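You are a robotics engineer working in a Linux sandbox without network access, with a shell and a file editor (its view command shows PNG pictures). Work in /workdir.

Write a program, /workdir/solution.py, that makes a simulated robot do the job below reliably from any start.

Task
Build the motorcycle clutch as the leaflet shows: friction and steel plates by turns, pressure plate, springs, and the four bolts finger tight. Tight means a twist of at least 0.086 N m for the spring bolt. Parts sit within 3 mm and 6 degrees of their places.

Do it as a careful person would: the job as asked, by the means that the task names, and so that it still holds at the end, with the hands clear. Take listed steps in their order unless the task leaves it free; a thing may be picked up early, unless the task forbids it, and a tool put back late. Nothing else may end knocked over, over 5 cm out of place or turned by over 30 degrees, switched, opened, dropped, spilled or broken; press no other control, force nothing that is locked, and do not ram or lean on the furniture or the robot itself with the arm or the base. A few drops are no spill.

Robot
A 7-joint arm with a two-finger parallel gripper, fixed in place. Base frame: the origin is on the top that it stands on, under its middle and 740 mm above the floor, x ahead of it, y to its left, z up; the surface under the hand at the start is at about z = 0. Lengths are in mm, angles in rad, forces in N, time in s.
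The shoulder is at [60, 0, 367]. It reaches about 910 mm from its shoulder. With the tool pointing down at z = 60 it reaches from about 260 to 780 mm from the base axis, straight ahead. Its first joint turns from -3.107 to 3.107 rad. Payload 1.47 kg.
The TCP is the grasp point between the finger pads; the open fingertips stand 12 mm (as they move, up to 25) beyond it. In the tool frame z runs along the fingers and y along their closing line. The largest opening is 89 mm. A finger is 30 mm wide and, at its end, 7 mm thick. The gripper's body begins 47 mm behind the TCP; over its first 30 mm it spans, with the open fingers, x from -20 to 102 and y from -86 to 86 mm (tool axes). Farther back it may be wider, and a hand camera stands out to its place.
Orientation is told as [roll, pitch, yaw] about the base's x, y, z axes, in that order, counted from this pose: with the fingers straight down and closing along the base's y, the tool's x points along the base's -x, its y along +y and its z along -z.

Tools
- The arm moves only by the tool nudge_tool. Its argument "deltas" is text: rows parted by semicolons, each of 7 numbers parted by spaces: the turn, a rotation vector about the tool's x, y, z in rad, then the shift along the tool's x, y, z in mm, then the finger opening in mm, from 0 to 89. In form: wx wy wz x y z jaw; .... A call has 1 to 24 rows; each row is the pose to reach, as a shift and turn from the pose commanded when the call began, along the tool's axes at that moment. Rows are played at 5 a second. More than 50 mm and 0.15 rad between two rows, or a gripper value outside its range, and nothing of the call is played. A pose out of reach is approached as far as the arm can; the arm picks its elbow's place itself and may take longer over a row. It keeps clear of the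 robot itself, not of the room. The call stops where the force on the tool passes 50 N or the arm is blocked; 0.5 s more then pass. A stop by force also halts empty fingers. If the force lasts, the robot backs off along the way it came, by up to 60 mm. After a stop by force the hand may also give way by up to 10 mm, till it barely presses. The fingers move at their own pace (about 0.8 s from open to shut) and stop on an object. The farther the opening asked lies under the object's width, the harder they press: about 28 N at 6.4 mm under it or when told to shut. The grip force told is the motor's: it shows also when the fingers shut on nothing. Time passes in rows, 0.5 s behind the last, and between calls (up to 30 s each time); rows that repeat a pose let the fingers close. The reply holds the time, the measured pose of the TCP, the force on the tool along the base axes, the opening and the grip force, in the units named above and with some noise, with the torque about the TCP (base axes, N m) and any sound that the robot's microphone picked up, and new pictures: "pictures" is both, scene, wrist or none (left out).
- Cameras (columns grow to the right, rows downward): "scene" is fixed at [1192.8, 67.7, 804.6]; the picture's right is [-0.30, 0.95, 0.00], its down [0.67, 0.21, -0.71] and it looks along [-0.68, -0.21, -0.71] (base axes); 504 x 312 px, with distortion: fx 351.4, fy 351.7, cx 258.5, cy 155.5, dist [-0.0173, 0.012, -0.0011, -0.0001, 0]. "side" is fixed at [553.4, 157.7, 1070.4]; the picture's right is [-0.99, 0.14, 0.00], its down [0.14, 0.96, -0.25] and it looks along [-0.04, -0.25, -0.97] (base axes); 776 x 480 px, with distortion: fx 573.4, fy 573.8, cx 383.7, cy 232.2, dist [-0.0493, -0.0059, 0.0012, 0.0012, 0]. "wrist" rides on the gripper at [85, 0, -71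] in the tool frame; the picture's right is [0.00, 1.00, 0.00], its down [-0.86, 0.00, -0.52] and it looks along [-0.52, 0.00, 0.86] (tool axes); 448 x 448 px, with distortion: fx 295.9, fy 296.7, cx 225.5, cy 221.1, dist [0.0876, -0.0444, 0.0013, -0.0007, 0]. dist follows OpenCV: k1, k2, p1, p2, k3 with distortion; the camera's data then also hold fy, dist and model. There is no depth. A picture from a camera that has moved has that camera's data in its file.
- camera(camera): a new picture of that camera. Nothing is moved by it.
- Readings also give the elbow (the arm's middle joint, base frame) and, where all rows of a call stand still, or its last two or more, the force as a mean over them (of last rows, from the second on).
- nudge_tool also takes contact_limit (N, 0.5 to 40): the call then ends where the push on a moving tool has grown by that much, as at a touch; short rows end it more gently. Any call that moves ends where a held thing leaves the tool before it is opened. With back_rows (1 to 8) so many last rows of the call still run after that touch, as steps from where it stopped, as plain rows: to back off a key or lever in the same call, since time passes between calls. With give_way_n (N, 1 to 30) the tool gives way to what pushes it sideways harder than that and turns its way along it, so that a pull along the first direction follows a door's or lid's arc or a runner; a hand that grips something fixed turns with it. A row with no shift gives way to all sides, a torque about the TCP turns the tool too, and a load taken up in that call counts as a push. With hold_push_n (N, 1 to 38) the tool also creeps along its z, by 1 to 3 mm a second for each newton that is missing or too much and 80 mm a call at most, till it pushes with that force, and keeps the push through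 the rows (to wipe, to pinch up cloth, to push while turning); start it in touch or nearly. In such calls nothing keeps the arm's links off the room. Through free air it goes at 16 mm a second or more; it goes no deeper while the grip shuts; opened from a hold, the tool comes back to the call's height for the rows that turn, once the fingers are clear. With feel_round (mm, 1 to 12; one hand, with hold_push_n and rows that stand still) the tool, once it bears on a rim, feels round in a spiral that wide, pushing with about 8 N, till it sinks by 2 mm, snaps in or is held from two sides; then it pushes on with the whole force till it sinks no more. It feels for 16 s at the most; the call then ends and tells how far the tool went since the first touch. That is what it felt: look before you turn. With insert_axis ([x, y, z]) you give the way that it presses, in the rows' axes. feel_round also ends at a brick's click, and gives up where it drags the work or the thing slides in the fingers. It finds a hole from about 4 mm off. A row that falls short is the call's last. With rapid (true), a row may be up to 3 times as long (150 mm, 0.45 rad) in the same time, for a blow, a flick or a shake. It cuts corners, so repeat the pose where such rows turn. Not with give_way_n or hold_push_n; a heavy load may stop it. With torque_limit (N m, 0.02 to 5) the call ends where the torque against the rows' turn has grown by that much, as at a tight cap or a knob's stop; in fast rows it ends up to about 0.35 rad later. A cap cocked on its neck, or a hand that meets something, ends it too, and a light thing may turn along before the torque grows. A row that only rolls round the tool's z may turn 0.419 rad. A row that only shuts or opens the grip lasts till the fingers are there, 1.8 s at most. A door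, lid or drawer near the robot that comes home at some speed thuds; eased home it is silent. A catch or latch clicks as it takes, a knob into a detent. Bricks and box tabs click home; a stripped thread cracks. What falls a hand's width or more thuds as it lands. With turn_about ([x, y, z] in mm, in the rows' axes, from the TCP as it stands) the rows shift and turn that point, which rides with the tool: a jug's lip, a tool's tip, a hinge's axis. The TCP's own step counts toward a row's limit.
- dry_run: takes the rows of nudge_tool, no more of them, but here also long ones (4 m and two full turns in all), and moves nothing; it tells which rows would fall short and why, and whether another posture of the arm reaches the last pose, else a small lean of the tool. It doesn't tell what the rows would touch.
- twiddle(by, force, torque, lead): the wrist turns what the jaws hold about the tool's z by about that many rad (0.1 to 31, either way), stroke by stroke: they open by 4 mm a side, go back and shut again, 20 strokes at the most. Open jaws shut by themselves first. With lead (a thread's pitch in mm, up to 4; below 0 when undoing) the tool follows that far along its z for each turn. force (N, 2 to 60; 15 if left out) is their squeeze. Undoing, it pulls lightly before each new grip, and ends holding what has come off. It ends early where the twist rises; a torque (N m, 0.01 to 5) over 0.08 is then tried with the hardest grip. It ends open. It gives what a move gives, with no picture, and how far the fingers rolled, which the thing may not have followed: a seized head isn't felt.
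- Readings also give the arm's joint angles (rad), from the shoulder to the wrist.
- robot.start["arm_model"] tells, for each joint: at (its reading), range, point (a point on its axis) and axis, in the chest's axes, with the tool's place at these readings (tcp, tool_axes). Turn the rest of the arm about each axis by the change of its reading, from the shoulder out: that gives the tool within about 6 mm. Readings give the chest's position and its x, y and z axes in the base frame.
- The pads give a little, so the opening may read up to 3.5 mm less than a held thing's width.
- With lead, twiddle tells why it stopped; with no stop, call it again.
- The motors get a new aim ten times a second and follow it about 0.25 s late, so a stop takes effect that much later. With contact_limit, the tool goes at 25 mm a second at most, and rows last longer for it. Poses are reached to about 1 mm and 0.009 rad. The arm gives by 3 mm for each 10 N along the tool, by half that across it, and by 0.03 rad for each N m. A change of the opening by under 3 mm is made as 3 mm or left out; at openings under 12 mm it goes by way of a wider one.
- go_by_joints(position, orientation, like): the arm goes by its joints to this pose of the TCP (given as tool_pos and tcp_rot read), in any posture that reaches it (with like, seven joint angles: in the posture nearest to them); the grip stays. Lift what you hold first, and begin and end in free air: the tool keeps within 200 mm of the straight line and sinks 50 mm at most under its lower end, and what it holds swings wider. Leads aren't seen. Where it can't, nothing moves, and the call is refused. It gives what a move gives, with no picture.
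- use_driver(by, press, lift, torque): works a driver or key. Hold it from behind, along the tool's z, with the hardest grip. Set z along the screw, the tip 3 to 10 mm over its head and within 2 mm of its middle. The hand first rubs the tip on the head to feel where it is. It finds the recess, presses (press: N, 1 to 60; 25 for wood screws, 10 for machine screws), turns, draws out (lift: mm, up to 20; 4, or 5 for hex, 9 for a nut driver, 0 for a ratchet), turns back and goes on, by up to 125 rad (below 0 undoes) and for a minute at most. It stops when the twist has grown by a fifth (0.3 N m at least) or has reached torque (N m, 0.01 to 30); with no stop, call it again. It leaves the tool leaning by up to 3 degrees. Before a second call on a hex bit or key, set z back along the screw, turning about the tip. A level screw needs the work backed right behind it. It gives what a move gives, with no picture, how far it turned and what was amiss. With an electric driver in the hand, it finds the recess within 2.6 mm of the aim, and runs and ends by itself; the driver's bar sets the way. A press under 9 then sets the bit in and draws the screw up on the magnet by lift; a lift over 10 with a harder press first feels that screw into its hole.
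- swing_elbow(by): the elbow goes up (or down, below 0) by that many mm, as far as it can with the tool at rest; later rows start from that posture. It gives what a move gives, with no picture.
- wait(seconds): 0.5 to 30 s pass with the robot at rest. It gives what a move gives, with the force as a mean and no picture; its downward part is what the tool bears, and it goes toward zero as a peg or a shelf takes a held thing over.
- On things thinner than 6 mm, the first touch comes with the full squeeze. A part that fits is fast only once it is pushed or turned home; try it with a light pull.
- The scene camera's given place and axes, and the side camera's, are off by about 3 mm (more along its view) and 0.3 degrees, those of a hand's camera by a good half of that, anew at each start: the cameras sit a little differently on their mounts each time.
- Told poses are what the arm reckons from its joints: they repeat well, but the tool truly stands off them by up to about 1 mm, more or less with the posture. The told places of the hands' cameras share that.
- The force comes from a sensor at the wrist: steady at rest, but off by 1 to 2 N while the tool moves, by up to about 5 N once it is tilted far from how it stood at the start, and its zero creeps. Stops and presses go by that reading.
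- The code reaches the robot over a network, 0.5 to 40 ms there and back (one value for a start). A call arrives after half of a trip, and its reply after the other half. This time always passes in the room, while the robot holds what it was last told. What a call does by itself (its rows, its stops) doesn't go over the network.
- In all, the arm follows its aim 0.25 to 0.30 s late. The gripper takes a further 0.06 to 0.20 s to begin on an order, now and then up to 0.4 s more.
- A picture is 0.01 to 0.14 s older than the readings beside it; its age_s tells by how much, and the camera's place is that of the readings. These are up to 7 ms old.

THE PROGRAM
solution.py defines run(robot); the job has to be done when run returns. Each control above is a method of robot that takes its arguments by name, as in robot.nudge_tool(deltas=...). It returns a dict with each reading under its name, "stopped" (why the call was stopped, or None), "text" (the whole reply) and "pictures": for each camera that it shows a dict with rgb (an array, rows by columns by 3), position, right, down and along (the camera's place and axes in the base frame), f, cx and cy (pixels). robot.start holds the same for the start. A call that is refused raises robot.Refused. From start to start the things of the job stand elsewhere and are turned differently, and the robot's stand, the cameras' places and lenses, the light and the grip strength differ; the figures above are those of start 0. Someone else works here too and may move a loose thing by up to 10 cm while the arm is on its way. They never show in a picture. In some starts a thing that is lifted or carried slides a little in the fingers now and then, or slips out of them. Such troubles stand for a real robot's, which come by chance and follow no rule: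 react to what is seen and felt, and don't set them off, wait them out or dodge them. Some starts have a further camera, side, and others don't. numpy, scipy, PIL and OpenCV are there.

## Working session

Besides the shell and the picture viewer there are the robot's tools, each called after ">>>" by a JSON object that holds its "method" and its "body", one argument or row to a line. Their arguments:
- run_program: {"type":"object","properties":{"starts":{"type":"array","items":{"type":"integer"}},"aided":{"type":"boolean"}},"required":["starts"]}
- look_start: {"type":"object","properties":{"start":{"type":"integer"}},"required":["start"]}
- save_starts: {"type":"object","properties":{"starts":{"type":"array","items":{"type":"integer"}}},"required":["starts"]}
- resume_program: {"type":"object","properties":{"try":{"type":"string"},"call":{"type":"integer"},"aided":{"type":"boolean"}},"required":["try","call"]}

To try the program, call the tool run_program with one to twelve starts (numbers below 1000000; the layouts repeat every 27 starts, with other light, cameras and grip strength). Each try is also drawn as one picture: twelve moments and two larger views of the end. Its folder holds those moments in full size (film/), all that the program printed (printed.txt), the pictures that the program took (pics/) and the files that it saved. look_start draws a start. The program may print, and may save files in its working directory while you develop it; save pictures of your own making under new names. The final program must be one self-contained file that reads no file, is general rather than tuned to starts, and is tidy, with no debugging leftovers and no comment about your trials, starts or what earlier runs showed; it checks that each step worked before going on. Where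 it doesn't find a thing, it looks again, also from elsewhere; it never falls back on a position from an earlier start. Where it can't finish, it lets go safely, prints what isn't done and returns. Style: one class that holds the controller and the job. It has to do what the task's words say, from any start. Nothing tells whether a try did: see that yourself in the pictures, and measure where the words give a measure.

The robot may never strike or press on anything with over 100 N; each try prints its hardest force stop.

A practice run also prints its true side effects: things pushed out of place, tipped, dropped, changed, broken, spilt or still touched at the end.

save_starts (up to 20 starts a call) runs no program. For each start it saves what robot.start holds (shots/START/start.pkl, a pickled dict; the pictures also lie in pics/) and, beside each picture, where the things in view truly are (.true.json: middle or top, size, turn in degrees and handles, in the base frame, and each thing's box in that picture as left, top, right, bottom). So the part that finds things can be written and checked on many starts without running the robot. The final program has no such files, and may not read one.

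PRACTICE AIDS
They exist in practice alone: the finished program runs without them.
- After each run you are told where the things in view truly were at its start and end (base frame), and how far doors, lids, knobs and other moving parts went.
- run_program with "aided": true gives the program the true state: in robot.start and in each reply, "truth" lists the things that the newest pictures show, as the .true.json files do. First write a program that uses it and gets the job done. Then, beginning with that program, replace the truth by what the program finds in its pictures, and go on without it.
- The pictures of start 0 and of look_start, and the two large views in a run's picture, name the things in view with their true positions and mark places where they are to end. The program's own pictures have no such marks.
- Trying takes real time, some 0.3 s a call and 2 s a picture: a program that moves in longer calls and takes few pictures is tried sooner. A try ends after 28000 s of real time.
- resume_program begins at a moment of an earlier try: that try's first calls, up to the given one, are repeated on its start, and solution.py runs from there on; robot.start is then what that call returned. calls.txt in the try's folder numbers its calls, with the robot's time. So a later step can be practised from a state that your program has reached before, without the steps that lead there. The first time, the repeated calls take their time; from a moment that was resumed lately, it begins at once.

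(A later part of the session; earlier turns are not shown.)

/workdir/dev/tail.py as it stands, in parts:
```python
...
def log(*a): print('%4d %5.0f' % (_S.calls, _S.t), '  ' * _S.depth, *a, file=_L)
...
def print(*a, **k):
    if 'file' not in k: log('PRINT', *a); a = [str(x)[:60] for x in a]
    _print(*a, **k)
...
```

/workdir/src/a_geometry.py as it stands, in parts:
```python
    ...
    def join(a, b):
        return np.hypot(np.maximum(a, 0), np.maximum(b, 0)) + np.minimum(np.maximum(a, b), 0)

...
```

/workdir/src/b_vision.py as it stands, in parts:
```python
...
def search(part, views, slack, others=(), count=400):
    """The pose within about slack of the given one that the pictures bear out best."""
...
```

>>> {"method": "run_program", "body": {
  "starts": [60,61,63,64,65,66,67,68,69,70,71,72],
  "aided": true
}}

```text
start 60: the program ran to its end; ended at 1535 s after 730 calls; force stops 0; side effects: none; picture: runs/038_start60/film.png
truly, at the start (base frame, mm): friction plate middle [695.0, 257.0, 18.0], turned 180.0 degrees; steel plate middle [316.0, 258.0, 17.0], turned -177.0 degrees; friction plate middle [695.0, 97.0, 18.0], turned 180.0 degrees; steel plate middle [325.0, 97.0, 17.0], turned 180.0 degrees; friction plate middle [850.0, 257.0, 18.0], turned 180.0 degrees; steel plate middle [170.0, 257.0, 17.0], turned 180.0 degrees; friction plate middle [850.0, 97.0, 18.0], turned 180.0 degrees; pressure plate middle [181.0, 115.0, 18.0], turned 168.0 degrees; clutch spring middle [588.0, 198.0, 11.0], turned -14.0 degrees; clutch spring middle [523.0, 250.0, 17.0], turned 179.0 degrees; clutch spring middle [434.0, 213.0, 11.0], turned 173.0 degrees; clutch spring middle [422.0, 169.0, 11.0], turned -76.0 degrees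; spring bolt middle [592.0, 278.0, 17.0], turned -91.0 degrees; spring bolt middle [535.0, 309.0, 14.0], turned 180.0 degrees; spring bolt middle [463.0, 345.0, 11.0], turned -52.0 degrees; spring bolt middle [435.0, 309.0, 14.0], turned 180.0 degrees
truly, at the end (base frame, mm): friction plate middle [510.0, 118.0, 51.0], turned 90.0 degrees; steel plate middle [510.0, 116.0, 58.0], turned 90.0 degrees; friction plate middle [510.0, 116.0, 65.0], turned 90.0 degrees; steel plate middle [510.0, 116.0, 62.0], turned 89.0 degrees; friction plate middle [510.0, 117.0, 55.0], turned 90.0 degrees; steel plate middle [510.0, 116.0, 53.0], turned 90.0 degrees; friction plate middle [510.0, 117.0, 60.0], turned 90.0 degrees; pressure plate middle [510.0, 116.0, 78.0], turned 179.0 degrees; clutch spring middle [530.0, 97.0, 86.0], turned -20.0 degrees; clutch spring middle [491.0, 135.0, 86.0], turned 162.0 degrees; clutch spring middle [491.0, 98.0, 86.0], turned -168.0 degrees; clutch spring middle [529.0, 136.0, 86.0], turned -59.0 degrees; spring bolt middle [529.0, 98.0, 97.0], turned -51.0 degrees; spring bolt middle [529.0, 136.0, 97.0], turned -103.0 degrees; spring bolt middle [491.0, 136.0, 97.0], turned -66.0 degrees; spring bolt middle [491.0, 98.0, 97.0], turned -167.0 degrees
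Setback: the friction plate slipped out of the fingers.
The clutch is built.
fitted 16 real 1579

start 61: the program ran to its end; ended at 1655 s after 798 calls; force stops 0; side effects: none; picture: runs/038_start61/film.png
truly, at the start (base frame, mm): friction plate middle [673.0, -168.0, 18.0], turned 135.0 degrees; steel plate middle [405.0, 97.0, 17.0], turned 138.0 degrees; friction plate middle [560.0, -281.0, 18.0], turned 135.0 degrees; steel plate middle [296.0, -14.0, 17.0], turned 139.0 degrees; friction plate middle [783.0, -278.0, 18.0], turned 135.0 degrees; steel plate middle [302.0, 203.0, 17.0], turned 135.0 degrees; friction plate middle [670.0, -391.0, 18.0], turned 135.0 degrees; pressure plate middle [201.0, 97.0, 18.0], turned 133.0 degrees; clutch spring middle [566.0, -127.0, 11.0], turned 48.0 degrees; clutch spring middle [526.0, -79.0, 11.0], turned 32.0 degrees; clutch spring middle [490.0, -53.0, 11.0], turned 24.0 degrees; clutch spring middle [476.0, -16.0, 11.0], turned -108.0 degrees; spring bolt middle [665.0, -45.0, 11.0], turned 96.0 degrees; spring bolt middle [637.0, -2.0, 11.0], turned -161.0 degrees; spring bolt middle [561.0, 17.0, 14.0], turned 135.0 degrees; spring bolt middle [577.0, 80.0, 11.0], turned -115.0 degrees
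truly, at the end (base frame, mm): friction plate middle [443.0, -137.0, 51.0], turned 45.0 degrees; steel plate middle [444.0, -137.0, 58.0], turned 45.0 degrees; friction plate middle [443.0, -137.0, 60.0], turned 45.0 degrees; steel plate middle [443.0, -137.0, 62.0], turned 45.0 degrees; friction plate middle [444.0, -136.0, 65.0], turned 44.0 degrees; steel plate middle [443.0, -137.0, 53.0], turned 44.0 degrees; friction plate middle [444.0, -136.0, 55.0], turned 45.0 degrees; pressure plate middle [444.0, -136.0, 78.0], turned 45.0 degrees; clutch spring middle [471.0, -137.0, 86.0], turned 63.0 degrees; clutch spring middle [416.0, -137.0, 86.0], turned 2.0 degrees; clutch spring middle [443.0, -164.0, 86.0], turned -51.0 degrees; clutch spring middle [443.0, -110.0, 86.0], turned -161.0 degrees; spring bolt middle [443.0, -109.0, 97.0], turned 101.0 degrees; spring bolt middle [443.0, -163.0, 97.0], turned 143.0 degrees; spring bolt middle [416.0, -136.0, 97.0], turned -148.0 degrees; spring bolt middle [470.0, -136.0, 97.0], turned -100.0 degrees
The clutch is built.
fitted 16 real 1680

start 63: the program ran to its end; ended at 1798 s after 892 calls; force stops 0; side effects: none; picture: runs/038_start63/film.png
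truly, at the start (base frame, mm): friction plate middle [709.0, -204.0, 18.0], turned 135.0 degrees; steel plate middle [447.0, 58.0, 17.0], turned 135.0 degrees; friction plate middle [595.0, -317.0, 18.0], turned 135.0 degrees; steel plate middle [334.0, -55.0, 17.0], turned 135.0 degrees; friction plate middle [818.0, -313.0, 18.0], turned 135.0 degrees; steel plate middle [335.0, 145.0, 17.0], turned 136.0 degrees; friction plate middle [705.0, -426.0, 18.0], turned 135.0 degrees; pressure plate middle [240.0, 52.0, 18.0], turned 133.0 degrees; clutch spring middle [599.0, -159.0, 11.0], turned -48.0 degrees; clutch spring middle [618.0, -117.0, 17.0], turned 139.0 degrees; clutch spring middle [532.0, -97.0, 11.0], turned 168.0 degrees; clutch spring middle [515.0, -25.0, 17.0], turned 162.0 degrees; spring bolt middle [777.0, -137.0, 11.0], turned -116.0 degrees; spring bolt middle [632.0, -54.0, 14.0], turned 135.0 degrees; spring bolt middle [627.0, 5.0, 11.0], turned 96.0 degrees; spring bolt middle [579.0, -30.0, 17.0], turned -39.0 degrees
truly, at the end (base frame, mm): friction plate middle [478.0, -173.0, 51.0], turned 45.0 degrees; steel plate middle [479.0, -172.0, 53.0], turned 45.0 degrees; friction plate middle [479.0, -171.0, 60.0], turned 45.0 degrees; steel plate middle [479.0, -171.0, 62.0], turned 45.0 degrees; friction plate middle [479.0, -172.0, 55.0], turned -45.0 degrees; steel plate middle [479.0, -171.0, 58.0], turned 135.0 degrees; friction plate middle [479.0, -172.0, 65.0], turned 45.0 degrees; pressure plate middle [479.0, -172.0, 78.0], turned 45.0 degrees; clutch spring middle [506.0, -172.0, 86.0], turned -52.0 degrees; clutch spring middle [452.0, -172.0, 86.0], turned 135.0 degrees; clutch spring middle [479.0, -145.0, 86.0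], turned 105.0 degrees; clutch spring middle [479.0, -198.0, 86.0], turned 113.0 degrees; spring bolt middle [479.0, -145.0, 97.0], turned -118.0 degrees; spring bolt middle [452.0, -172.0, 97.0], turned -147.0 degrees; spring bolt middle [479.0, -199.0, 97.0], turned 77.0 degrees; spring bolt middle [506.0, -172.0, 97.0], turned 8.0 degrees
Setback: the friction plate slipped out of the fingers.
Setback: the friction plate slipped out of the fingers.
Setback: the spring slipped out of the fingers.
The clutch is built.
fitted 16 real 1932

start 64: the program ran to its end; ended at 1616 s after 781 calls; force stops 0; side effects: none; picture: runs/038_start64/film.png
truly, at the start (base frame, mm): friction plate middle [673.0, -239.0, 18.0], turned 135.0 degrees; steel plate middle [412.0, 23.0, 17.0], turned 135.0 degrees; friction plate middle [560.0, -352.0, 18.0], turned 135.0 degrees; steel plate middle [292.0, -84.0, 17.0], turned 131.0 degrees; friction plate middle [783.0, -349.0, 18.0], turned 135.0 degrees; steel plate middle [302.0, 132.0, 17.0], turned 135.0 degrees; friction plate middle [670.0, -462.0, 18.0], turned 135.0 degrees; pressure plate middle [216.0, 30.0, 18.0], turned 137.0 degrees; clutch spring middle [568.0, -195.0, 8.0], turned -32.0 degrees; clutch spring middle [558.0, -96.0, 17.0], turned -104.0 degrees; clutch spring middle [521.0, -158.0, 11.0], turned -143.0 degrees; clutch spring middle [464.0, -88.0, 8.0], turned -48.0 degrees; spring bolt middle [666.0, -117.0, 11.0], turned 166.0 degrees; spring bolt middle [641.0, -90.0, 11.0], turned 149.0 degrees; spring bolt middle [590.0, -6.0, 11.0], turned -66.0 degrees; spring bolt middle [526.0, -18.0, 14.0], turned 135.0 degrees
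truly, at the end (base frame, mm): friction plate middle [444.0, -207.0, 55.0], turned 45.0 degrees; steel plate middle [443.0, -208.0, 53.0], turned 44.0 degrees; friction plate middle [444.0, -207.0, 60.0], turned 45.0 degrees; steel plate middle [444.0, -207.0, 62.0], turned 45.0 degrees; friction plate middle [444.0, -207.0, 51.0], turned 45.0 degrees; steel plate middle [444.0, -207.0, 58.0], turned 46.0 degrees; friction plate middle [443.0, -207.0, 65.0], turned 45.0 degrees; pressure plate middle [444.0, -207.0, 78.0], turned 135.0 degrees; clutch spring middle [471.0, -207.0, 86.0], turned 111.0 degrees; clutch spring middle [444.0, -180.0, 86.0], turned -120.0 degrees; clutch spring middle [444.0, -234.0, 86.0], turned 117.0 degrees; clutch spring middle [417.0, -207.0, 86.0], turned 169.0 degrees; spring bolt middle [443.0, -234.0, 97.0], turned 125.0 degrees; spring bolt middle [470.0, -207.0, 97.0], turned -169.0 degrees; spring bolt middle [443.0, -180.0, 97.0], turned -99.0 degrees; spring bolt middle [416.0, -207.0, 97.0], turned -157.0 degrees
Setback: the spring slipped out of the fingers.
The clutch is built.
fitted 16 real 1668

start 65: the program ran to its end; ended at 1588 s after 791 calls; force stops 0; side effects: none; picture: runs/038_start65/film.png
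truly, at the start (base frame, mm): friction plate middle [695.0, 257.0, 18.0], turned 180.0 degrees; steel plate middle [324.0, 241.0, 17.0], turned -180.0 degrees; friction plate middle [695.0, 97.0, 18.0], turned 180.0 degrees; steel plate middle [325.0, 97.0, 17.0], turned 180.0 degrees; friction plate middle [850.0, 257.0, 18.0], turned 180.0 degrees; steel plate middle [190.0, 260.0, 17.0], turned 179.0 degrees; friction plate middle [850.0, 97.0, 18.0], turned 180.0 degrees; pressure plate middle [190.0, 83.0, 18.0], turned -180.0 degrees; clutch spring middle [588.0, 215.0, 8.0], turned -173.0 degrees; clutch spring middle [539.0, 226.0, 11.0], turned -134.0 degrees; clutch spring middle [498.0, 201.0, 11.0], turned 66.0 degrees; clutch spring middle [458.0, 210.0, 8.0], turned -1.0 degrees; spring bolt middle [652.0, 355.0, 11.0], turned 20.0 degrees; spring bolt middle [535.0, 309.0, 14.0], turned 180.0 degrees; spring bolt middle [485.0, 309.0, 14.0], turned 180.0 degrees; spring bolt middle [435.0, 309.0, 14.0], turned 180.0 degrees
truly, at the end (base frame, mm): friction plate middle [510.0, 117.0, 55.0], turned 90.0 degrees; steel plate middle [511.0, 117.0, 53.0], turned -179.0 degrees; friction plate middle [510.0, 117.0, 65.0], turned -180.0 degrees; steel plate middle [510.0, 117.0, 62.0], turned 90.0 degrees; friction plate middle [510.0, 117.0, 51.0], turned 89.0 degrees; steel plate middle [511.0, 116.0, 58.0], turned 90.0 degrees; friction plate middle [510.0, 117.0, 60.0], turned 90.0 degrees; pressure plate middle [510.0, 116.0, 78.0], turned -180.0 degrees; clutch spring middle [529.0, 135.0, 86.0], turned -73.0 degrees; clutch spring middle [491.0, 97.0, 86.0], turned -150.0 degrees; clutch spring middle [529.0, 97.0, 86.0], turned -27.0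 degrees; clutch spring middle [491.0, 135.0, 86.0], turned -151.0 degrees; spring bolt middle [529.0, 98.0, 97.0], turned -21.0 degrees; spring bolt middle [491.0, 98.0, 97.0], turned -158.0 degrees; spring bolt middle [529.0, 136.0, 97.0], turned -102.0 degrees; spring bolt middle [491.0, 136.0, 97.0], turned 168.0 degrees
Setback: the friction plate slipped out of the fingers.
Setback: the spring slipped out of the fingers.
The clutch is built.
fitted 16 real 1672

start 66: the program ran to its end; ended at 1601 s after 739 calls; force stops 0; side effects: none; picture: runs/038_start66/film.png
truly, at the start (base frame, mm): friction plate middle [705.0, -200.0, 18.0], turned 139.0 degrees; steel plate middle [446.0, 65.0, 17.0], turned 135.0 degrees; friction plate middle [594.0, -317.0, 18.0], turned 134.0 degrees; steel plate middle [334.0, -55.0, 17.0], turned 135.0 degrees; friction plate middle [818.0, -313.0, 18.0], turned 135.0 degrees; steel plate middle [337.0, 168.0, 17.0], turned 135.0 degrees; friction plate middle [705.0, -426.0, 18.0], turned 135.0 degrees; pressure plate middle [239.0, 50.0, 18.0], turned 134.0 degrees; clutch spring middle [604.0, -141.0, 11.0], turned -63.0 degrees; clutch spring middle [552.0, -105.0, 11.0], turned 18.0 degrees; clutch spring middle [584.0, -85.0, 17.0], turned 128.0 degrees; clutch spring middle [478.0, -19.0, 17.0], turned 123.0 degrees; spring bolt middle [668.0, -89.0, 14.0], turned 135.0 degrees; spring bolt middle [662.0, -24.0, 11.0], turned 114.0 degrees; spring bolt middle [616.0, 18.0, 11.0], turned -10.0 degrees; spring bolt middle [573.0, 53.0, 11.0], turned -21.0 degrees
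truly, at the end (base frame, mm): friction plate middle [479.0, -172.0, 51.0], turned 45.0 degrees; steel plate middle [479.0, -172.0, 58.0], turned -1.0 degrees; friction plate middle [479.0, -171.0, 60.0], turned 45.0 degrees; steel plate middle [479.0, -172.0, 62.0], turned 45.0 degrees; friction plate middle [479.0, -172.0, 55.0], turned 44.0 degrees; steel plate middle [479.0, -171.0, 53.0], turned 44.0 degrees; friction plate middle [479.0, -172.0, 65.0], turned 45.0 degrees; pressure plate middle [479.0, -172.0, 78.0], turned 45.0 degrees; clutch spring middle [479.0, -198.0, 86.0], turned -74.0 degrees; clutch spring middle [452.0, -172.0, 86.0], turned -26.0 degrees; clutch spring middle [506.0, -172.0, 86.0], turned 128.0 degrees; clutch spring middle [478.0, -145.0, 86.0], turned 159.0 degrees; spring bolt middle [452.0, -172.0, 97.0], turned -146.0 degrees; spring bolt middle [506.0, -172.0, 97.0], turned 128.0 degrees; spring bolt middle [479.0, -199.0, 97.0], turned 11.0 degrees; spring bolt middle [479.0, -145.0, 97.0], turned -21.0 degrees
Setback: the steel plate slipped out of the fingers.
Setback: the steel plate is not in its seat.
The clutch is built.
fitted 16 real 1738

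start 67: the program ran to its end; ended at 1575 s after 743 calls; force stops 0; side effects: none; picture: runs/038_start67/film.png
truly, at the start (base frame, mm): friction plate middle [695.0, 257.0, 18.0], turned 180.0 degrees; steel plate middle [322.0, 251.0, 17.0], turned 178.0 degrees; friction plate middle [695.0, 97.0, 18.0], turned 180.0 degrees; steel plate middle [325.0, 97.0, 17.0], turned 180.0 degrees; friction plate middle [850.0, 257.0, 18.0], turned 180.0 degrees; steel plate middle [170.0, 257.0, 17.0], turned 180.0 degrees; friction plate middle [850.0, 97.0, 18.0], turned 180.0 degrees; pressure plate middle [183.0, 125.0, 18.0], turned 175.0 degrees; clutch spring middle [572.0, 276.0, 17.0], turned -102.0 degrees; clutch spring middle [520.0, 218.0, 11.0], turned 85.0 degrees; clutch spring middle [474.0, 250.0, 17.0], turned -16.0 degrees; clutch spring middle [440.0, 277.0, 17.0], turned 85.0 degrees; spring bolt middle [585.0, 309.0, 14.0], turned 180.0 degrees; spring bolt middle [535.0, 309.0, 14.0], turned 180.0 degrees; spring bolt middle [461.0, 345.0, 11.0], turned 83.0 degrees; spring bolt middle [393.0, 351.0, 11.0], turned 153.0 degrees
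truly, at the end (base frame, mm): friction plate middle [510.0, 117.0, 51.0], turned 90.0 degrees; steel plate middle [509.0, 117.0, 58.0], turned 90.0 degrees; friction plate middle [509.0, 116.0, 65.0], turned 90.0 degrees; steel plate middle [509.0, 117.0, 62.0], turned 91.0 degrees; friction plate middle [510.0, 117.0, 55.0], turned 90.0 degrees; steel plate middle [510.0, 118.0, 53.0], turned 90.0 degrees; friction plate middle [510.0, 117.0, 60.0], turned 90.0 degrees; pressure plate middle [510.0, 117.0, 78.0], turned 180.0 degrees; clutch spring middle [530.0, 98.0, 86.0], turned -49.0 degrees; clutch spring middle [491.0, 136.0, 86.0], turned 44.0 degrees; clutch spring middle [529.0, 136.0, 86.0], turned -20.0 degrees; clutch spring middle [491.0, 98.0, 86.0], turned 67.0 degrees; spring bolt middle [529.0, 136.0, 97.0], turned -113.0 degrees; spring bolt middle [491.0, 98.0, 97.0], turned -148.0 degrees; spring bolt middle [529.0, 98.0, 97.0], turned 63.0 degrees; spring bolt middle [491.0, 136.0, 97.0], turned 136.0 degrees
The clutch is built.
fitted 16 real 1590

start 68: the program ran to its end; ended at 1503 s after 699 calls; force stops 0; side effects: none; picture: runs/038_start68/film.png
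truly, at the start (base frame, mm): friction plate middle [695.0, 257.0, 18.0], turned 180.0 degrees; steel plate middle [330.0, 237.0, 17.0], turned 179.0 degrees; friction plate middle [700.0, 96.0, 18.0], turned -177.0 degrees; steel plate middle [325.0, 97.0, 17.0], turned 180.0 degrees; friction plate middle [850.0, 257.0, 18.0], turned 180.0 degrees; steel plate middle [170.0, 257.0, 17.0], turned 180.0 degrees; friction plate middle [850.0, 97.0, 18.0], turned 180.0 degrees; pressure plate middle [188.0, 115.0, 18.0], turned 174.0 degrees; clutch spring middle [592.0, 221.0, 11.0], turned -126.0 degrees; clutch spring middle [475.0, 200.0, 11.0], turned -51.0 degrees; clutch spring middle [522.0, 254.0, 17.0], turned -174.0 degrees; clutch spring middle [431.0, 241.0, 17.0], turned -85.0 degrees; spring bolt middle [612.0, 356.0, 11.0], turned 169.0 degrees; spring bolt middle [528.0, 351.0, 11.0], turned -89.0 degrees; spring bolt middle [485.0, 309.0, 14.0], turned 180.0 degrees; spring bolt middle [484.0, 348.0, 11.0], turned 124.0 degrees
truly, at the end (base frame, mm): friction plate middle [511.0, 117.0, 51.0], turned 90.0 degrees; steel plate middle [510.0, 116.0, 53.0], turned 180.0 degrees; friction plate middle [509.0, 117.0, 65.0], turned 90.0 degrees; steel plate middle [510.0, 116.0, 62.0], turned 90.0 degrees; friction plate middle [510.0, 118.0, 55.0], turned 90.0 degrees; steel plate middle [509.0, 117.0, 58.0], turned 90.0 degrees; friction plate middle [510.0, 116.0, 60.0], turned 90.0 degrees; pressure plate middle [510.0, 117.0, 78.0], turned -180.0 degrees; clutch spring middle [490.0, 98.0, 86.0], turned -130.0 degrees; clutch spring middle [490.0, 136.0, 86.0], turned -135.0 degrees; clutch spring middle [529.0, 136.0, 86.0], turned 167.0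 degrees; clutch spring middle [528.0, 98.0, 86.0], turned -94.0 degrees; spring bolt middle [491.0, 136.0, 97.0], turned -174.0 degrees; spring bolt middle [491.0, 98.0, 97.0], turned -79.0 degrees; spring bolt middle [529.0, 136.0, 97.0], turned -113.0 degrees; spring bolt middle [529.0, 98.0, 97.0], turned 63.0 degrees
The clutch is built.
fitted 16 real 1547

start 69: the program ran to its end; ended at 2881 s after 853 calls; force stops 1, the hardest at 58 N; side effects: cl plate4 on the floor; picture: runs/038_start69/film.png
truly, at the start (base frame, mm): friction plate middle [695.0, 257.0, 18.0], turned 180.0 degrees; steel plate middle [325.0, 257.0, 17.0], turned 180.0 degrees; friction plate middle [695.0, 97.0, 18.0], turned 180.0 degrees; steel plate middle [325.0, 97.0, 17.0], turned 180.0 degrees; friction plate middle [850.0, 257.0, 18.0], turned 180.0 degrees; steel plate middle [170.0, 257.0, 17.0], turned 180.0 degrees; friction plate middle [850.0, 97.0, 18.0], turned 180.0 degrees; pressure plate middle [188.0, 93.0, 18.0], turned 178.0 degrees; clutch spring middle [495.0, 223.0, 11.0], turned -145.0 degrees; clutch spring middle [535.0, 261.0, 17.0], turned 180.0 degrees; clutch spring middle [485.0, 261.0, 17.0], turned 180.0 degrees; clutch spring middle [454.0, 212.0, 8.0], turned -173.0 degrees; spring bolt middle [551.0, 361.0, 11.0], turned -126.0 degrees; spring bolt middle [535.0, 309.0, 14.0], turned 180.0 degrees; spring bolt middle [485.0, 309.0, 14.0], turned 180.0 degrees; spring bolt middle [449.0, 356.0, 11.0], turned -1.0 degrees
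truly, at the end (base frame, mm): friction plate middle [510.0, 117.0, 51.0], turned 90.0 degrees; steel plate middle [510.0, 118.0, 53.0], turned 90.0 degrees; friction plate middle [511.0, 117.0, 60.0], turned 90.0 degrees; steel plate middle [510.0, 117.0, 63.0], turned 91.0 degrees; friction plate middle [658.0, 611.0, -738.0], turned -31.0 degrees; steel plate middle [510.0, 118.0, 58.0], turned 90.0 degrees; friction plate middle [510.0, 117.0, 55.0], turned 90.0 degrees; pressure plate middle [188.0, 93.0, 18.0], turned 178.0 degrees; clutch spring middle [495.0, 223.0, 11.0], turned -145.0 degrees; clutch spring middle [535.0, 261.0, 17.0], turned 180.0 degrees; clutch spring middle [485.0, 261.0, 17.0], turned 180.0 degrees; clutch spring middle [454.0, 212.0, 8.0], turned -173.0 degrees; spring bolt middle [551.0, 361.0, 11.0], turned -126.0 degrees; spring bolt middle [535.0, 309.0, 14.0], turned 180.0 degrees; spring bolt middle [485.0, 309.0, 14.0], turned 180.0 degrees; spring bolt middle [449.0, 356.0, 11.0], turned -1.0 degrees
Setback: the friction plate slipped out of the fingers.
Setback: the friction plate slipped out of the fingers.
Setback: the friction plate is not in its seat.
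Setback: no friction plate is to be seen.
Setback: no friction plate is to be seen.
Setback: no friction plate is to be seen.
Setback: no friction plate is to be seen.
Setback: no friction plate is to be seen.
Setback: no friction plate is to be seen.
Setback: no friction plate is to be seen.
Setback: no friction plate is to be seen.
Not fitted: friction plate, pressure plate, spring, spring, spring, spri
fitted 6 real 3151

start 70: the program ran to its end; ended at 1498 s after 708 calls; force stops 0; side effects: none; picture: runs/038_start70/film.png
truly, at the start (base frame, mm): friction plate middle [695.0, 257.0, 18.0], turned 180.0 degrees; steel plate middle [325.0, 257.0, 17.0], turned 180.0 degrees; friction plate middle [695.0, 97.0, 18.0], turned 180.0 degrees; steel plate middle [327.0, 97.0, 17.0], turned 179.0 degrees; friction plate middle [850.0, 257.0, 18.0], turned 180.0 degrees; steel plate middle [184.0, 256.0, 17.0], turned -177.0 degrees; friction plate middle [850.0, 97.0, 18.0], turned 180.0 degrees; pressure plate middle [185.0, 100.0, 18.0], turned -178.0 degrees; clutch spring middle [578.0, 203.0, 11.0], turned -69.0 degrees; clutch spring middle [568.0, 241.0, 17.0], turned 103.0 degrees; clutch spring middle [470.0, 270.0, 17.0], turned 61.0 degrees; clutch spring middle [417.0, 249.0, 17.0], turned 14.0 degrees; spring bolt middle [585.0, 309.0, 14.0], turned 180.0 degrees; spring bolt middle [546.0, 340.0, 11.0], turned -58.0 degrees; spring bolt middle [485.0, 309.0, 14.0], turned 180.0 degrees; spring bolt middle [348.0, 355.0, 11.0], turned 115.0 degrees
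truly, at the end (base frame, mm): friction plate middle [510.0, 117.0, 51.0], turned 90.0 degrees; steel plate middle [510.0, 118.0, 53.0], turned 90.0 degrees; friction plate middle [510.0, 116.0, 65.0], turned 90.0 degrees; steel plate middle [510.0, 116.0, 62.0], turned 90.0 degrees; friction plate middle [510.0, 117.0, 55.0], turned 90.0 degrees; steel plate middle [510.0, 117.0, 58.0], turned 90.0 degrees; friction plate middle [510.0, 117.0, 60.0], turned 90.0 degrees; pressure plate middle [510.0, 117.0, 78.0], turned 180.0 degrees; clutch spring middle [529.0, 135.0, 86.0], turned -53.0 degrees; clutch spring middle [491.0, 98.0, 86.0], turned 86.0 degrees; clutch spring middle [491.0, 136.0, 86.0], turned 87.0 degrees; clutch spring middle [529.0, 97.0, 86.0], turned 2.0 degrees; spring bolt middle [491.0, 136.0, 97.0], turned -174.0 degrees; spring bolt middle [491.0, 98.0, 97.0], turned -37.0 degrees; spring bolt middle [529.0, 136.0, 97.0], turned -100.0 degrees; spring bolt middle [529.0, 98.0, 97.0], turned 122.0 degrees
The clutch is built.
fitted 16 real 1555

start 71: the program ran to its end; ended at 1646 s after 785 calls; force stops 0; side effects: none; picture: runs/038_start71/film.png
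truly, at the start (base frame, mm): friction plate middle [673.0, -168.0, 18.0], turned 135.0 degrees; steel plate middle [412.0, 93.0, 17.0], turned 135.0 degrees; friction plate middle [560.0, -281.0, 18.0], turned 135.0 degrees; steel plate middle [298.0, -20.0, 17.0], turned 135.0 degrees; friction plate middle [783.0, -278.0, 18.0], turned 135.0 degrees; steel plate middle [309.0, 187.0, 17.0], turned 132.0 degrees; friction plate middle [670.0, -391.0, 18.0], turned 135.0 degrees; pressure plate middle [216.0, 81.0, 18.0], turned 135.0 degrees; clutch spring middle [558.0, -134.0, 8.0], turned -86.0 degrees; clutch spring middle [573.0, -71.0, 17.0], turned 119.0 degrees; clutch spring middle [520.0, -60.0, 11.0], turned -39.0 degrees; clutch spring middle [507.0, -6.0, 17.0], turned -154.0 degrees; spring bolt middle [632.0, -54.0, 14.0], turned 135.0 degrees; spring bolt middle [597.0, -18.0, 14.0], turned 135.0 degrees; spring bolt middle [561.0, 17.0, 14.0], turned 135.0 degrees; spring bolt middle [560.0, 71.0, 11.0], turned -109.0 degrees
truly, at the end (base frame, mm): friction plate middle [443.0, -137.0, 51.0], turned 45.0 degrees; steel plate middle [443.0, -137.0, 53.0], turned 44.0 degrees; friction plate middle [444.0, -136.0, 60.0], turned 45.0 degrees; steel plate middle [444.0, -136.0, 62.0], turned 45.0 degrees; friction plate middle [444.0, -136.0, 55.0], turned 45.0 degrees; steel plate middle [443.0, -137.0, 58.0], turned 45.0 degrees; friction plate middle [443.0, -136.0, 65.0], turned 45.0 degrees; pressure plate middle [443.0, -136.0, 78.0], turned 45.0 degrees; clutch spring middle [471.0, -136.0, 86.0], turned 148.0 degrees; clutch spring middle [443.0, -109.0, 86.0], turned 151.0 degrees; clutch spring middle [443.0, -163.0, 86.0], turned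 -51.0 degrees; clutch spring middle [417.0, -136.0, 86.0], turned -157.0 degrees; spring bolt middle [443.0, -163.0, 97.0], turned 123.0 degrees; spring bolt middle [416.0, -136.0, 97.0], turned -125.0 degrees; spring bolt middle [470.0, -136.0, 97.0], turned 170.0 degrees; spring bolt middle [443.0, -109.0, 97.0], turned -160.0 degrees
The clutch is built.
fitted 16 real 1728

start 72: the program ran to its end; ended at 1549 s after 730 calls; force stops 0; side effects: none; picture: runs/038_start72/film.png
truly, at the start (base frame, mm): friction plate middle [695.0, 257.0, 18.0], turned -180.0 degrees; steel plate middle [311.0, 240.0, 17.0], turned 176.0 degrees; friction plate middle [695.0, 97.0, 18.0], turned -180.0 degrees; steel plate middle [325.0, 97.0, 17.0], turned -180.0 degrees; friction plate middle [850.0, 257.0, 18.0], turned -180.0 degrees; steel plate middle [170.0, 257.0, 17.0], turned -180.0 degrees; friction plate middle [850.0, 97.0, 18.0], turned -180.0 degrees; pressure plate middle [184.0, 93.0, 18.0], turned 176.0 degrees; clutch spring middle [585.0, 261.0, 17.0], turned -180.0 degrees; clutch spring middle [456.0, 251.0, 17.0], turned 178.0 degrees; clutch spring middle [430.0, 209.0, 11.0], turned -118.0 degrees; clutch spring middle [420.0, 273.0, 17.0], turned 164.0 degrees; spring bolt middle [585.0, 309.0, 14.0], turned -180.0 degrees; spring bolt middle [541.0, 355.0, 11.0], turned 100.0 degrees; spring bolt middle [461.0, 339.0, 11.0], turned 58.0 degrees; spring bolt middle [284.0, 351.0, 11.0], turned -105.0 degrees
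truly, at the end (base frame, mm): friction plate middle [510.0, 118.0, 51.0], turned 90.0 degrees; steel plate middle [510.0, 117.0, 53.0], turned 180.0 degrees; friction plate middle [510.0, 116.0, 65.0], turned 90.0 degrees; steel plate middle [510.0, 116.0, 62.0], turned 90.0 degrees; friction plate middle [510.0, 117.0, 55.0], turned 90.0 degrees; steel plate middle [511.0, 117.0, 58.0], turned 89.0 degrees; friction plate middle [509.0, 117.0, 60.0], turned 90.0 degrees; pressure plate middle [510.0, 117.0, 78.0], turned 180.0 degrees; clutch spring middle [530.0, 98.0, 86.0], turned 160.0 degrees; clutch spring middle [490.0, 98.0, 86.0], turned -151.0 degrees; clutch spring middle [491.0, 136.0, 86.0], turned -119.0 degrees; clutch spring middle [529.0, 136.0, 86.0], turned 132.0 degrees; spring bolt middle [529.0, 136.0, 97.0], turned -110.0 degrees; spring bolt middle [491.0, 98.0, 97.0], turned 142.0 degrees; spring bolt middle [491.0, 136.0, 97.0], turned 45.0 degrees; spring bolt middle [529.0, 98.0, 97.0], turned -118.0 degrees
The clutch is built.
fitted 16 real 1597
```

```bash
cd /workdir; dev/lg 038_start69 210 | grep -n "PRINT" | head -4; dev/lg 038_start69 210 | awk '/PRINT/{c++} c<=3' | tail -48
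```

```text
15:  56    93  PRINT Setback: the friction plate slipped out of the fingers.
36: 113   170  PRINT Setback: the friction plate slipped out of the fingers.
39: 121   188  PRINT Setback: the friction plate is not in its seat.
84: 433  1108  PRINT Setback: no friction plate is to be seen.
 113   170  PRINT Setback: the friction plate slipped out of the fingers.
 115   175    * nudge_tool  [512.4, 184.5, 170.8] F [0.3, -0.7, -0.7] w 88.3 {'heard': 'thud, thud'}
 121   188  sight_fitted  v34 
 121   188  PRINT Setback: the friction plate is not in its seat.
 121   188  ===== friction plate 2
 182   450  search_for  [fri<850.2 96.1 18.1|y0 t0.4>q0.49 fri<695.3 95.9 18.6|y0 t0.5>q0.48] (146s)
 184   456  inspect fri<849.5 96.5 19.0|y0 t0.6>q0.65  
 184   456  plan_grasp {cost=5.94 least=2.08 depth=5.58 width=21 opening=27 pose=<794.5 96.7 38.5|y-90 t8.4> touch=False total=8.86}  
 195   474  pick  [21.60 fri<-1.1 51.6 27.3|y-90 t8.2>q0.00 [ 0.1  1.3  0.   0.8 -0.1  0.9 -1.4]] 
 196   474    measure_held fri<849.1 98.4 34.6|y1 t0.2>q0.65 [fri<0.3 51.6 27.3|y-91 t8.1>q0.65 21.60 v68 true-est [ 0.9 -0.4 -0.6] tilt 0] 
 196   474    plan_release {cost=0.57 step=step seat=<0.0 0.0 55.6|y-90 t0.0> pose=<510.3 171.7 75.4|y-181 t8.1> rise=25.90 total=4.35}  
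 200   481    measure_held fri<509.6 117.0 120.0|y-90 t0.5>q0.64 [fri<-0.0 51.2 27.5|y-91 t8.2>q0.64 21.60 v69 true-est [-0.6 -0.  -1. ] tilt 1] 
 202   483    measure_held fri<510.0 116.9 103.6|y-90 t0.2>q0.65 [fri<0.0 51.4 27.3|y-91 t8.2>q0.65 21.60 v70 true-est [-0.   0.1 -1.6] tilt 0] 
 213   494  place  [<511.1 173.1 132.6|y-181 t8.2> 0 [ 0.5  0.4 -0.1  2.1 -0.2  0.7  0.6]] 
 217   499  sight_fitted fri<509.8 117.3 56.3|y0 t0.6>q0.59 v71 
 217   499  ===== steel plate 3
 219   502  inspect ste<170.3 256.8 18.7|y-0 t0.4>q0.64  
 219   502  plan_grasp {cost=0.55 least=0.50 depth=4.00 width=17 opening=23 pose=<218.1 256.7 39.7|y-90 t0.4> touch=False total=3.81}  
 229   519  pick  [17.20 ste<-0.4 -47.7 20.9|y-91 t0.7>q0.00 [ 1.   0.3  0.   2.8  0.   0.1 -0.6]] 
 230   520    measure_held ste<169.9 257.3 33.2|y0 t0.1>q0.56 [ste<-0.3 -48.0 21.1|y-90 t0.6>q0.56 17.20 v75 true-est [ 0.1 -0.3 -1.2] tilt 0] 
 230   520    plan_release {cost=0.24 step=step seat=<0.0 0.0 57.9|y-90 t0.0> pose=<509.5 68.9 79.2|y-180 t0.6> rise=31.10 total=6.44}  
 234   526    measure_held ste<510.0 116.3 121.1|y-90 t0.7>q0.56 [ste<-0.8 -47.9 21.3|y-90 t0.2>q0.56 17.20 v76 true-est [ 0.  -0.3 -1.1] tilt 1] 
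 236   528    measure_held ste<509.7 116.9 103.0|y-90 t0.2>q0.58 [ste<-0.6 -47.7 20.9|y-90 t0.2>q0.58 17.20 v77 true-est [ 0.3  0.1 -1. ] tilt 0] 
 243   535  place  [<510.3 68.9 142.4|y-180 t0.4> 0 [ 0.2  0.3 -0.   2.3  0.   0.6  0.2]] 
 249   544  sight_fitted ste<509.5 117.8 58.6|y0 t0.5>q0.48 v79 
 249   544  ===== friction plate 4
 309   771  search_for  [fri<695.3 95.9 18.6|y0 t0.5>q0.48] (127s)
 311   779  inspect fri<694.6 96.6 18.0|y0 t0.6>q0.65  
 311   779  plan_grasp {cost=1.43 least=0.50 depth=4.00 width=21 opening=27 pose=<746.7 96.8 39.5|y-90 t0.6> touch=False total=2.64}  
 324   796  pick  [21.20 fri<0.1 -52.2 20.5|y-90 t0.8>q0.00 [ 0.1  1.2  0.   1.  -0.   1.  -1.4]] 
 325   797    measure_held fri<694.6 98.0 34.4|y-0 t0.2>q0.64 [fri<0.1 -52.1 20.7|y-90 t0.8>q0.64 21.20 v113 true-est [ 0.4  0.  -1.4] tilt 0] 
 325   797    plan_release {cost=0.20 step=step seat=<0.0 0.0 60.2|y-90 t0.0> pose=<510.0 64.9 81.6|y-180 t0.8> rise=18.30 total=3.02}  
 329   803    measure_held fri<509.6 117.3 121.0|y-90 t0.3>q0.66 [fri<0.1 -52.3 20.5|y-90 t0.8>q0.66 21.20 v114 true-est [-0.6  0.7 -1. ] tilt 0] 
 331   805    measure_held fri<509.9 116.6 104.2|y-90 t0.0>q0.65 [fri<-0.5 -52.4 20.5|y-90 t0.8>q0.65 21.20 v115 true-est [ 0.1  0.4 -1.2] tilt 0] 
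 336   812  place  [<510.3 65.4 133.0|y-180 t0.7> 0 [ 0.2  0.3 -0.   2.3 -0.   0.6  0.2]] 
 340   816  sight_fitted fri<509.8 116.3 60.9|y0 t0.5>q0.66 v116 
 340   816  ===== steel plate 5
 342   820  inspect ste<324.8 96.5 18.5|y0 t0.1>q0.66  
 342   820  plan_grasp {cost=1.27 least=0.50 depth=4.00 width=17 opening=23 pose=<372.5 96.5 39.7|y-90 t0.1> touch=False total=4.54}  
 357   841  pick  [17.20 ste<-0.4 -47.7 21.0|y-90 t0.4>q0.00 [ 0.3  0.3 -0.   2.7  0.   0.1 -1.3]] 
 358   842    measure_held ste<324.1 97.2 33.4|y0 t0.1>q0.57 [ste<-0.3 -47.9 21.4|y-90 t0.3>q0.57 17.20 v120 true-est [-0.1 -0.2 -0.4] tilt 0] 
 358   842    plan_release {cost=0.23 step=step seat=<0.0 0.0 62.5|y-90 t0.0> pose=<509.8 69.0 84.1|y-180 t0.3> rise=26.50 total=6.09}  
 362   848    measure_held ste<508.5 116.2 120.1|y-90 t0.1>q0.57 [ste<-1.1 -48.0 21.4|y-90 t0.3>q0.57 17.20 v121 true-est [-0.5  0.8 -1.1] tilt 0] 
 364   850    measure_held ste<509.5 116.9 103.4|y-90 t0.1>q0.59 [ste<-1.0 -47.7 21.4|y-90 t0.3>q0.59 17.20 v122 true-est [ 0.5  0.1 -1.4] tilt 0] 
 369   856  place  [<509.8 69.1 142.1|y-180 t0.5> 0 [ 0.2  0.3 -0.   2.3 -0.   0.6  0.2]] 
 373   860  sight_fitted ste<509.6 117.1 63.8|y1 t0.3>q0.53 v123 
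 373   860  ===== friction plate 6
 433  1108  search_for  [] (137s)
```

```bash
cd /workdir; dev/lg 038_start69 230 | sed -n 8,40p; awk '$1>=105 && $1<=116' runs/038_start69/c.txt | cut -c1-300
```

```text
  48    84  pick  [21.20 fri<-0.6 52.2 20.3|y-90 t0.7>q0.00 [ 0.4  1.   0.   1.4 -0.   0.8 -1.1]] 
  49    85    measure_held fri<694.3 258.0 34.4|y1 t0.2>q0.64 [fri<0.7 52.0 20.8|y-90 t0.9>q0.64 21.20 v17 true-est [ 0.7  0.  -0.4] tilt 0] 
  49    85    plan_release {cost=0.55 step=step seat=<0.0 0.0 51.0|y-90 t0.0> pose=<509.2 168.5 72.6|y-180 t0.9> rise=27.50 total=3.09}  
  53    90    measure_held fri<509.0 116.4 120.4|y-90 t0.2>q0.62 [fri<0.2 51.9 20.4|y-91 t0.8>q0.62 21.20 v18 true-est [-0.  -0.4 -1.4] tilt 0] 
  55    92    measure_held fri<509.3 116.8 103.1|y-90 t0.3>q0.62 [fri<0.5 52.2 20.3|y-91 t0.8>q0.62 21.20 v19 true-est [-0.3  0.2 -1.1] tilt 0] 
  56    93    * nudge_tool stopped in row 4: the held thing left the tool; the commande [510.7, 168.8, 105.7] F [-0.1, 0.0, 0.2] w 0.0 
  56    93  place RAISED Setback('the friction plate slipped out of the fingers')
  56    93  PRINT Setback: the friction plate slipped out of the fingers.
  61   100  sight_fitted fri<510.1 116.7 52.0|y0 t0.2>q0.59 v20 
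  61   100  ===== steel plate 1
  63   103  inspect ste<325.4 256.8 18.9|y-0 t0.6>q0.64  
  63   103  plan_grasp {cost=0.70 least=0.50 depth=4.00 width=17 opening=23 pose=<277.6 256.6 39.7|y-90 t0.6> touch=False total=4.11}  
  73   120  pick  [17.20 ste<-0.5 47.7 20.3|y-90 t0.3>q0.00 [ 0.9  0.3 -0.   2.7  0.   0.1 -0.7]] 
  74   121    measure_held ste<324.1 257.5 33.3|y0 t0.2>q0.56 [ste<-0.7 47.3 21.6|y-90 t0.4>q0.56 17.20 v24 true-est [ 0.9 -0.5 -1.3] tilt 0] 
  74   121    plan_release {cost=0.53 step=step seat=<0.0 0.0 53.3|y-90 t0.0> pose=<510.3 164.2 74.6|y-180 t0.4> rise=35.70 total=6.53}  
  78   126    measure_held ste<509.4 117.1 120.4|y-90 t0.2>q0.47 [ste<-1.1 47.5 21.4|y-90 t0.6>q0.47 17.20 v25 true-est [-0.4 -0.1 -1.4] tilt 0] 
  80   128    measure_held ste<509.9 116.5 102.6|y-90 t0.2>q0.50 [ste<-0.9 47.5 21.6|y-90 t0.5>q0.50 17.20 v26 true-est [-0.9 -0.5 -0.6] tilt 0] 
  88   136  place  [<510.8 164.7 141.4|y-180 t0.3> 0 [ 0.3  0.3  0.   2.2 -0.   0.6  0.4]] 
  92   141  sight_fitted ste<510.2 117.4 54.5|y0 t0.7>q0.41 v27 
  92   141  ===== friction plate 2
  94   143  inspect fri<849.7 256.5 18.2|y0 t0.8>q0.67  
  94   143  plan_grasp {cost=10.24 least=3.65 depth=5.15 width=21 opening=27 pose=<791.4 256.4 36.4|y-90 t18.0> touch=True total=16.20}  
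 107   161    * nudge_tool stopped in row 7: the force on the tool changed by as much a [791.6, 256.1, 35.5] F [0.2, -0.4, -0.6] w 26.5 
 109   164  pick  [20.70 fri<1.0 49.9 34.3|y-90 t17.9>q0.00 [ 0.4  1.4 -0.   0.7 -0.1  0.7 -1.1]] 
 110   165    measure_held fri<849.0 257.6 34.3|y0 t0.1>q0.66 [fri<0.9 49.4 33.8|y-90 t18.0>q0.66 20.70 v31 true-est [ 1.  -0.6 -1.3] tilt 0] 
 110   165    plan_release {cost=0.55 step=step seat=<0.0 0.0 55.6|y-90 t0.0> pose=<508.6 174.2 72.5|y-180 t18.0> rise=30.40 total=6.03}  
 113   170    * nudge_tool stopped in row 2: the force on the tool passed its limit at  [510.7, 185.0, 170.2] F [-0.1, 0.7, -1.7] w 3.2 
 113   170  place RAISED Setback('the friction plate slipped out of the fingers')
 113   170  PRINT Setback: the friction plate slipped out of the fingers.
 115   175    * nudge_tool  [512.4, 184.5, 170.8] F [0.3, -0.7, -0.7] w 88.3 {'heard': 'thud, thud'}
 121   188  sight_fitted  v34 
 121   188  PRINT Setback: the friction plate is not in its seat.
 121   188  ===== friction plate 2
105 glide settle nudge_tool -0.0002 0.0004 -0.0008 0.237 -0.254 -0.102 27.0 {} -> [788.5, 257.5, 43.9] [0.314, 0.0, -1.571] F [0.0, -0.3, -0.6] w 26.9 None
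106 glide settle nudge_tool -0.0002 0.0004 -0.0008 -0.263 0.094 -0.042 27.0 {} -> [788.6, 257.4, 44.0] [0.314, 0.0, -1.571] F [0.1, -0.2, -0.7] w 26.9 None
107 glide pick nudge_tool  -0.0003 0.0008 -0.0017 -0.418 0.065 9.981 27.0 {'contact_limit': 2} -> [791.6, 256.1, 35.5] [0.314, 0.0, -1.571] F [0.2, -0.4, -0.6] w 26.5 stopped in row 7: the force on the tool changed by as much as was asked; the commanded pose now lies on the row's line, as far along 
108 set_opening pick nudge_tool  0.0000 0.0000 0.0000 0.000 0.000 0.000 0.0 {} -> [791.6, 256.1, 35.5] [0.314, 0.0, -1.562] F [0.1, -0.3, -0.5] w 20.7 None
109 glide move nudge_tool  -0.0000 -0.0000 0.0000 -0.000 4.942 -15.218 0.0 {} -> [791.3, 256.2, 50.8] [0.314, 0.0, -1.562] F [0.0, -0.2, -1.0] w 20.7 None
110 look _look2 nudge_tool 0.0000 0.0000 0.0000 0.000 0.000 0.000 0.0 {'pictures': 'wrist'} -> [791.6, 256.2, 51.2] [0.314, 0.0, -1.562] F [0.2, -0.2, -0.8] w 20.7 None
111 glide move nudge_tool  -0.0000 -0.0000 0.0000 -0.000 34.911 -107.504 0.0 {} -> [790.7, 256.1, 164.1] [0.312, 0.0, -1.562] F [0.4, 0.0, -0.7] w 20.7 None
112 swing travel go_by_joints  {'position': [508.5558072502582, 174.16159576466907, 164.26405704901816]} -> [513.2, 185.7, 183.4] [0.314, 0.038, -3.124] F [0.5, 9.5, 25.8] w 7.1 None
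113 glide move nudge_tool  -0.0001 -0.0385 0.0033 -6.591 -3.250 47.095 0.0 {} -> [510.7, 185.0, 170.2] [0.331, 0.021, -3.129] F [-0.1, 0.7, -1.7] w 3.2 stopped in row 2: the force on the tool passed its limit at 58 N (the readings are from after the stop); the commanded pose is now the measured one
114 set_opening advance nudge_tool  0.0000 0.0000 0.0000 0.000 0.000 0.000 10.2 {} -> [512.5, 184.5, 171.0] [0.314, 0.025, -3.133] F [0.3, -0.8, -0.7] w 9.9 None
115 set_opening look_at nudge_tool  0.0000 0.0000 0.0000 0.000 0.000 0.000 89.0 {} -> [512.4, 184.5, 170.8] [0.314, 0.025, -3.133] F [0.3, -0.7, -0.7] w 88.3 None
116 swing travel go_by_joints  {'position': [522.6755581095645, 116.76864899281051, 166.0034204006128]} -> [522.3, 116.4, 165.8] [0.003, 0.099, -3.138] F [0.3, 0.4, 0.0] w 88.3 None
```

```bash
cd /workdir; cat > dev/slips.py <<'E'
import glob,re,sys
for d in sorted(sum((glob.glob('/workdir/runs/%s*'%p) for p in sys.argv[1:]),[])):
    try: L=open(d+'/log.txt').read().split('\n'); C={int(l.split()[0]):l for l in open(d+'/c.txt')}
    except Exception: continue
    for i,l in enumerate(L):
        if 'PRINT' in l and 'slipped' in l:
            n=int(l.split()[0]); pk=[x for x in L[:i] if ' pick ' in x][-1]; n0=int(pk.split()[0])
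            ws=[re.search(r' w ([\d.]+)',C[k]).group(1) for k in range(n0-1,n+1) if k in C]
            print(d[-11:],n,l.split('the ')[1][:8],re.search(r' t([\d.]+)>',pk).group(1),'after',n-n0,' '.join(C[n].split()[1:4]),re.search(r'-> (\[.*?\])',C[n]).group(1),' '.join(ws[-6:]))
E
python3 dev/slips.py 027 028 037 038; grep -h "plan_grasp {" runs/03[78]*/log.txt | grep "width=21\|width=17 opening=23" | grep -o " t[0-9.]*> touch" | awk '{print int(substr($1,2)/2)*2}' | sort -n | uniq -c | tr '\n' ';'
```

```text
027_start27 421 spring s 0.5 after 2 glide move nudge_tool [618.5, -112.4, 150.6] 17.2 17.2 17.2 0.0
028_start28 151 steel pl 17.5 after 2 glide move nudge_tool [573.0, -584.0, 164.0] 16.8 16.8 16.8 1.8
028_start31 213 steel pl 0.7 after 2 glide move nudge_tool [372.0, 96.3, 160.6] 17.3 17.3 17.3 0.0
028_start31 262 friction 0.4 after 2 glide move nudge_tool [747.3, 96.8, 161.2] 21.2 21.2 21.2 0.0
028_start47 144 steel pl 0.1 after 3 swing travel go_by_joints [508.7, -35.5, 161.1] 17.2 17.2 17.2 17.2 0.0
037_start55 304 spring s 0.6 after 2 glide move nudge_tool [468.0, -408.1, 122.1] 17.2 17.2 17.2 0.0
037_start55 725 bolt sli 0.4 after 2 glide move nudge_tool [384.6, -416.6, 156.5] 12.0 12.0 12.0 0.0
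037_start57 149 steel pl 2.1 after 2 glide move nudge_tool [265.5, 204.9, 140.2] 17.3 17.3 17.3 0.0
038_start60 182 friction 8.6 after 1 look _look2 nudge_tool [794.0, 97.9, 54.2] 21.2 21.2 0.0
038_start63 111 friction 14.8 after 2 glide move nudge_tool [776.6, -274.3, 147.1] 21.1 21.1 21.1 0.0
038_start63 195 friction 0.4 after 2 glide move nudge_tool [630.1, -353.1, 158.8] 21.1 21.1 21.1 0.0
038_start63 398 spring s 0.5 after 1 look _look2 nudge_tool [598.2, -160.1, 53.0] 16.4 16.4 0.0
038_start64 383 spring s 40.4 after 2 glide move nudge_tool [571.0, -191.7, 147.2] 17.3 17.3 17.3 0.0
038_start65 256 friction 0.6 after 2 glide move nudge_tool [746.2, 96.3, 156.0] 21.1 21.1 21.1 0.0
038_start65 400 spring s 55.1 after 2 glide move nudge_tool [457.5, 218.0, 164.9] 17.3 17.3 17.3 0.0
038_start66 145 steel pl 0.5 after 3 swing travel go_by_joints [507.9, -107.5, 161.6] 17.1 17.1 17.1 17.1 0.0
038_start69 56 friction 0.7 after 8 glide move nudge_tool [510.7, 168.8, 105.7] 21.2 21.2 21.2 21.2 21.2 0.0
038_start69 113 friction 17.9 after 4 glide move nudge_tool [510.7, 185.0, 170.2] 20.7 20.7 20.7 20.7 7.1 3.2
    148 0;      9 2;      3 4;      2 6;     13 8;      6 14;     14 16;      1 18;      3 24;      4 34;      3 42;
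```

```bash
cd /workdir; grep -h " pick  \[" runs/03[78]*/log.txt | grep "fri<\|ste<" | awk '{print $5,$6,$7,$8}' | grep -v " t[0-5]\.[0-9]>" | cut -c1-60 | sort | head -70
```

```text
fri<-0.0 51.6 26.3|y-90 t8.7>q0.00
fri<-0.1 51.6 26.7|y-90 t8.3>q0.00
fri<-0.3 49.9 33.1|y-90 t16.9>q0.00
fri<-0.3 49.9 33.4|y-90 t17.2>q0.00
fri<-0.3 51.6 27.8|y-90 t8.5>q0.00
fri<-0.3 51.6 27.9|y-90 t8.8>q0.00
fri<-0.4 -50.6 30.8|y-90 t14.6>q0.00
fri<-0.4 49.9 33.4|y-90 t17.3>q0.00
fri<-0.4 49.9 33.4|y-90 t17.6>q0.00
fri<-0.4 51.6 28.1|y-90 t8.6>q0.00
fri<-0.5 49.9 33.4|y-90 t17.2>q0.00
fri<-1.0 51.6 26.9|y-134 t9.0>q0.00
fri<-1.1 50.6 30.4|y-134 t14.5>q0.00
fri<-1.1 51.6 27.3|y-90 t8.2>q0.00
fri<0.0 50.6 30.7|y-134 t15.3>q0.00
fri<0.0 51.6 27.4|y-90 t8.9>q0.00
fri<0.1 51.6 26.7|y-90 t9.3>q0.00
fri<0.1 51.6 27.3|y-90 t9.0>q0.00
fri<0.1 51.6 27.8|y-90 t9.0>q0.00
fri<0.3 49.9 33.4|y-90 t17.2>q0.00
fri<0.3 50.6 30.6|y-134 t14.8>q0.00
fri<0.3 51.6 27.5|y-135 t9.1>q0.00
fri<0.5 49.9 33.9|y-90 t17.8>q0.00
fri<0.9 -49.9 33.2|y46 t17.0>q0.00
fri<1.0 49.9 34.3|y-90 t17.9>q0.00
ste<-0.1 47.5 23.7|y-135 t8.7>q0.00
ste<0.1 -45.6 31.9|y46 t17.1>q0.00
ste<0.1 -46.2 30.8|y-270 t14.6>q0.00
```

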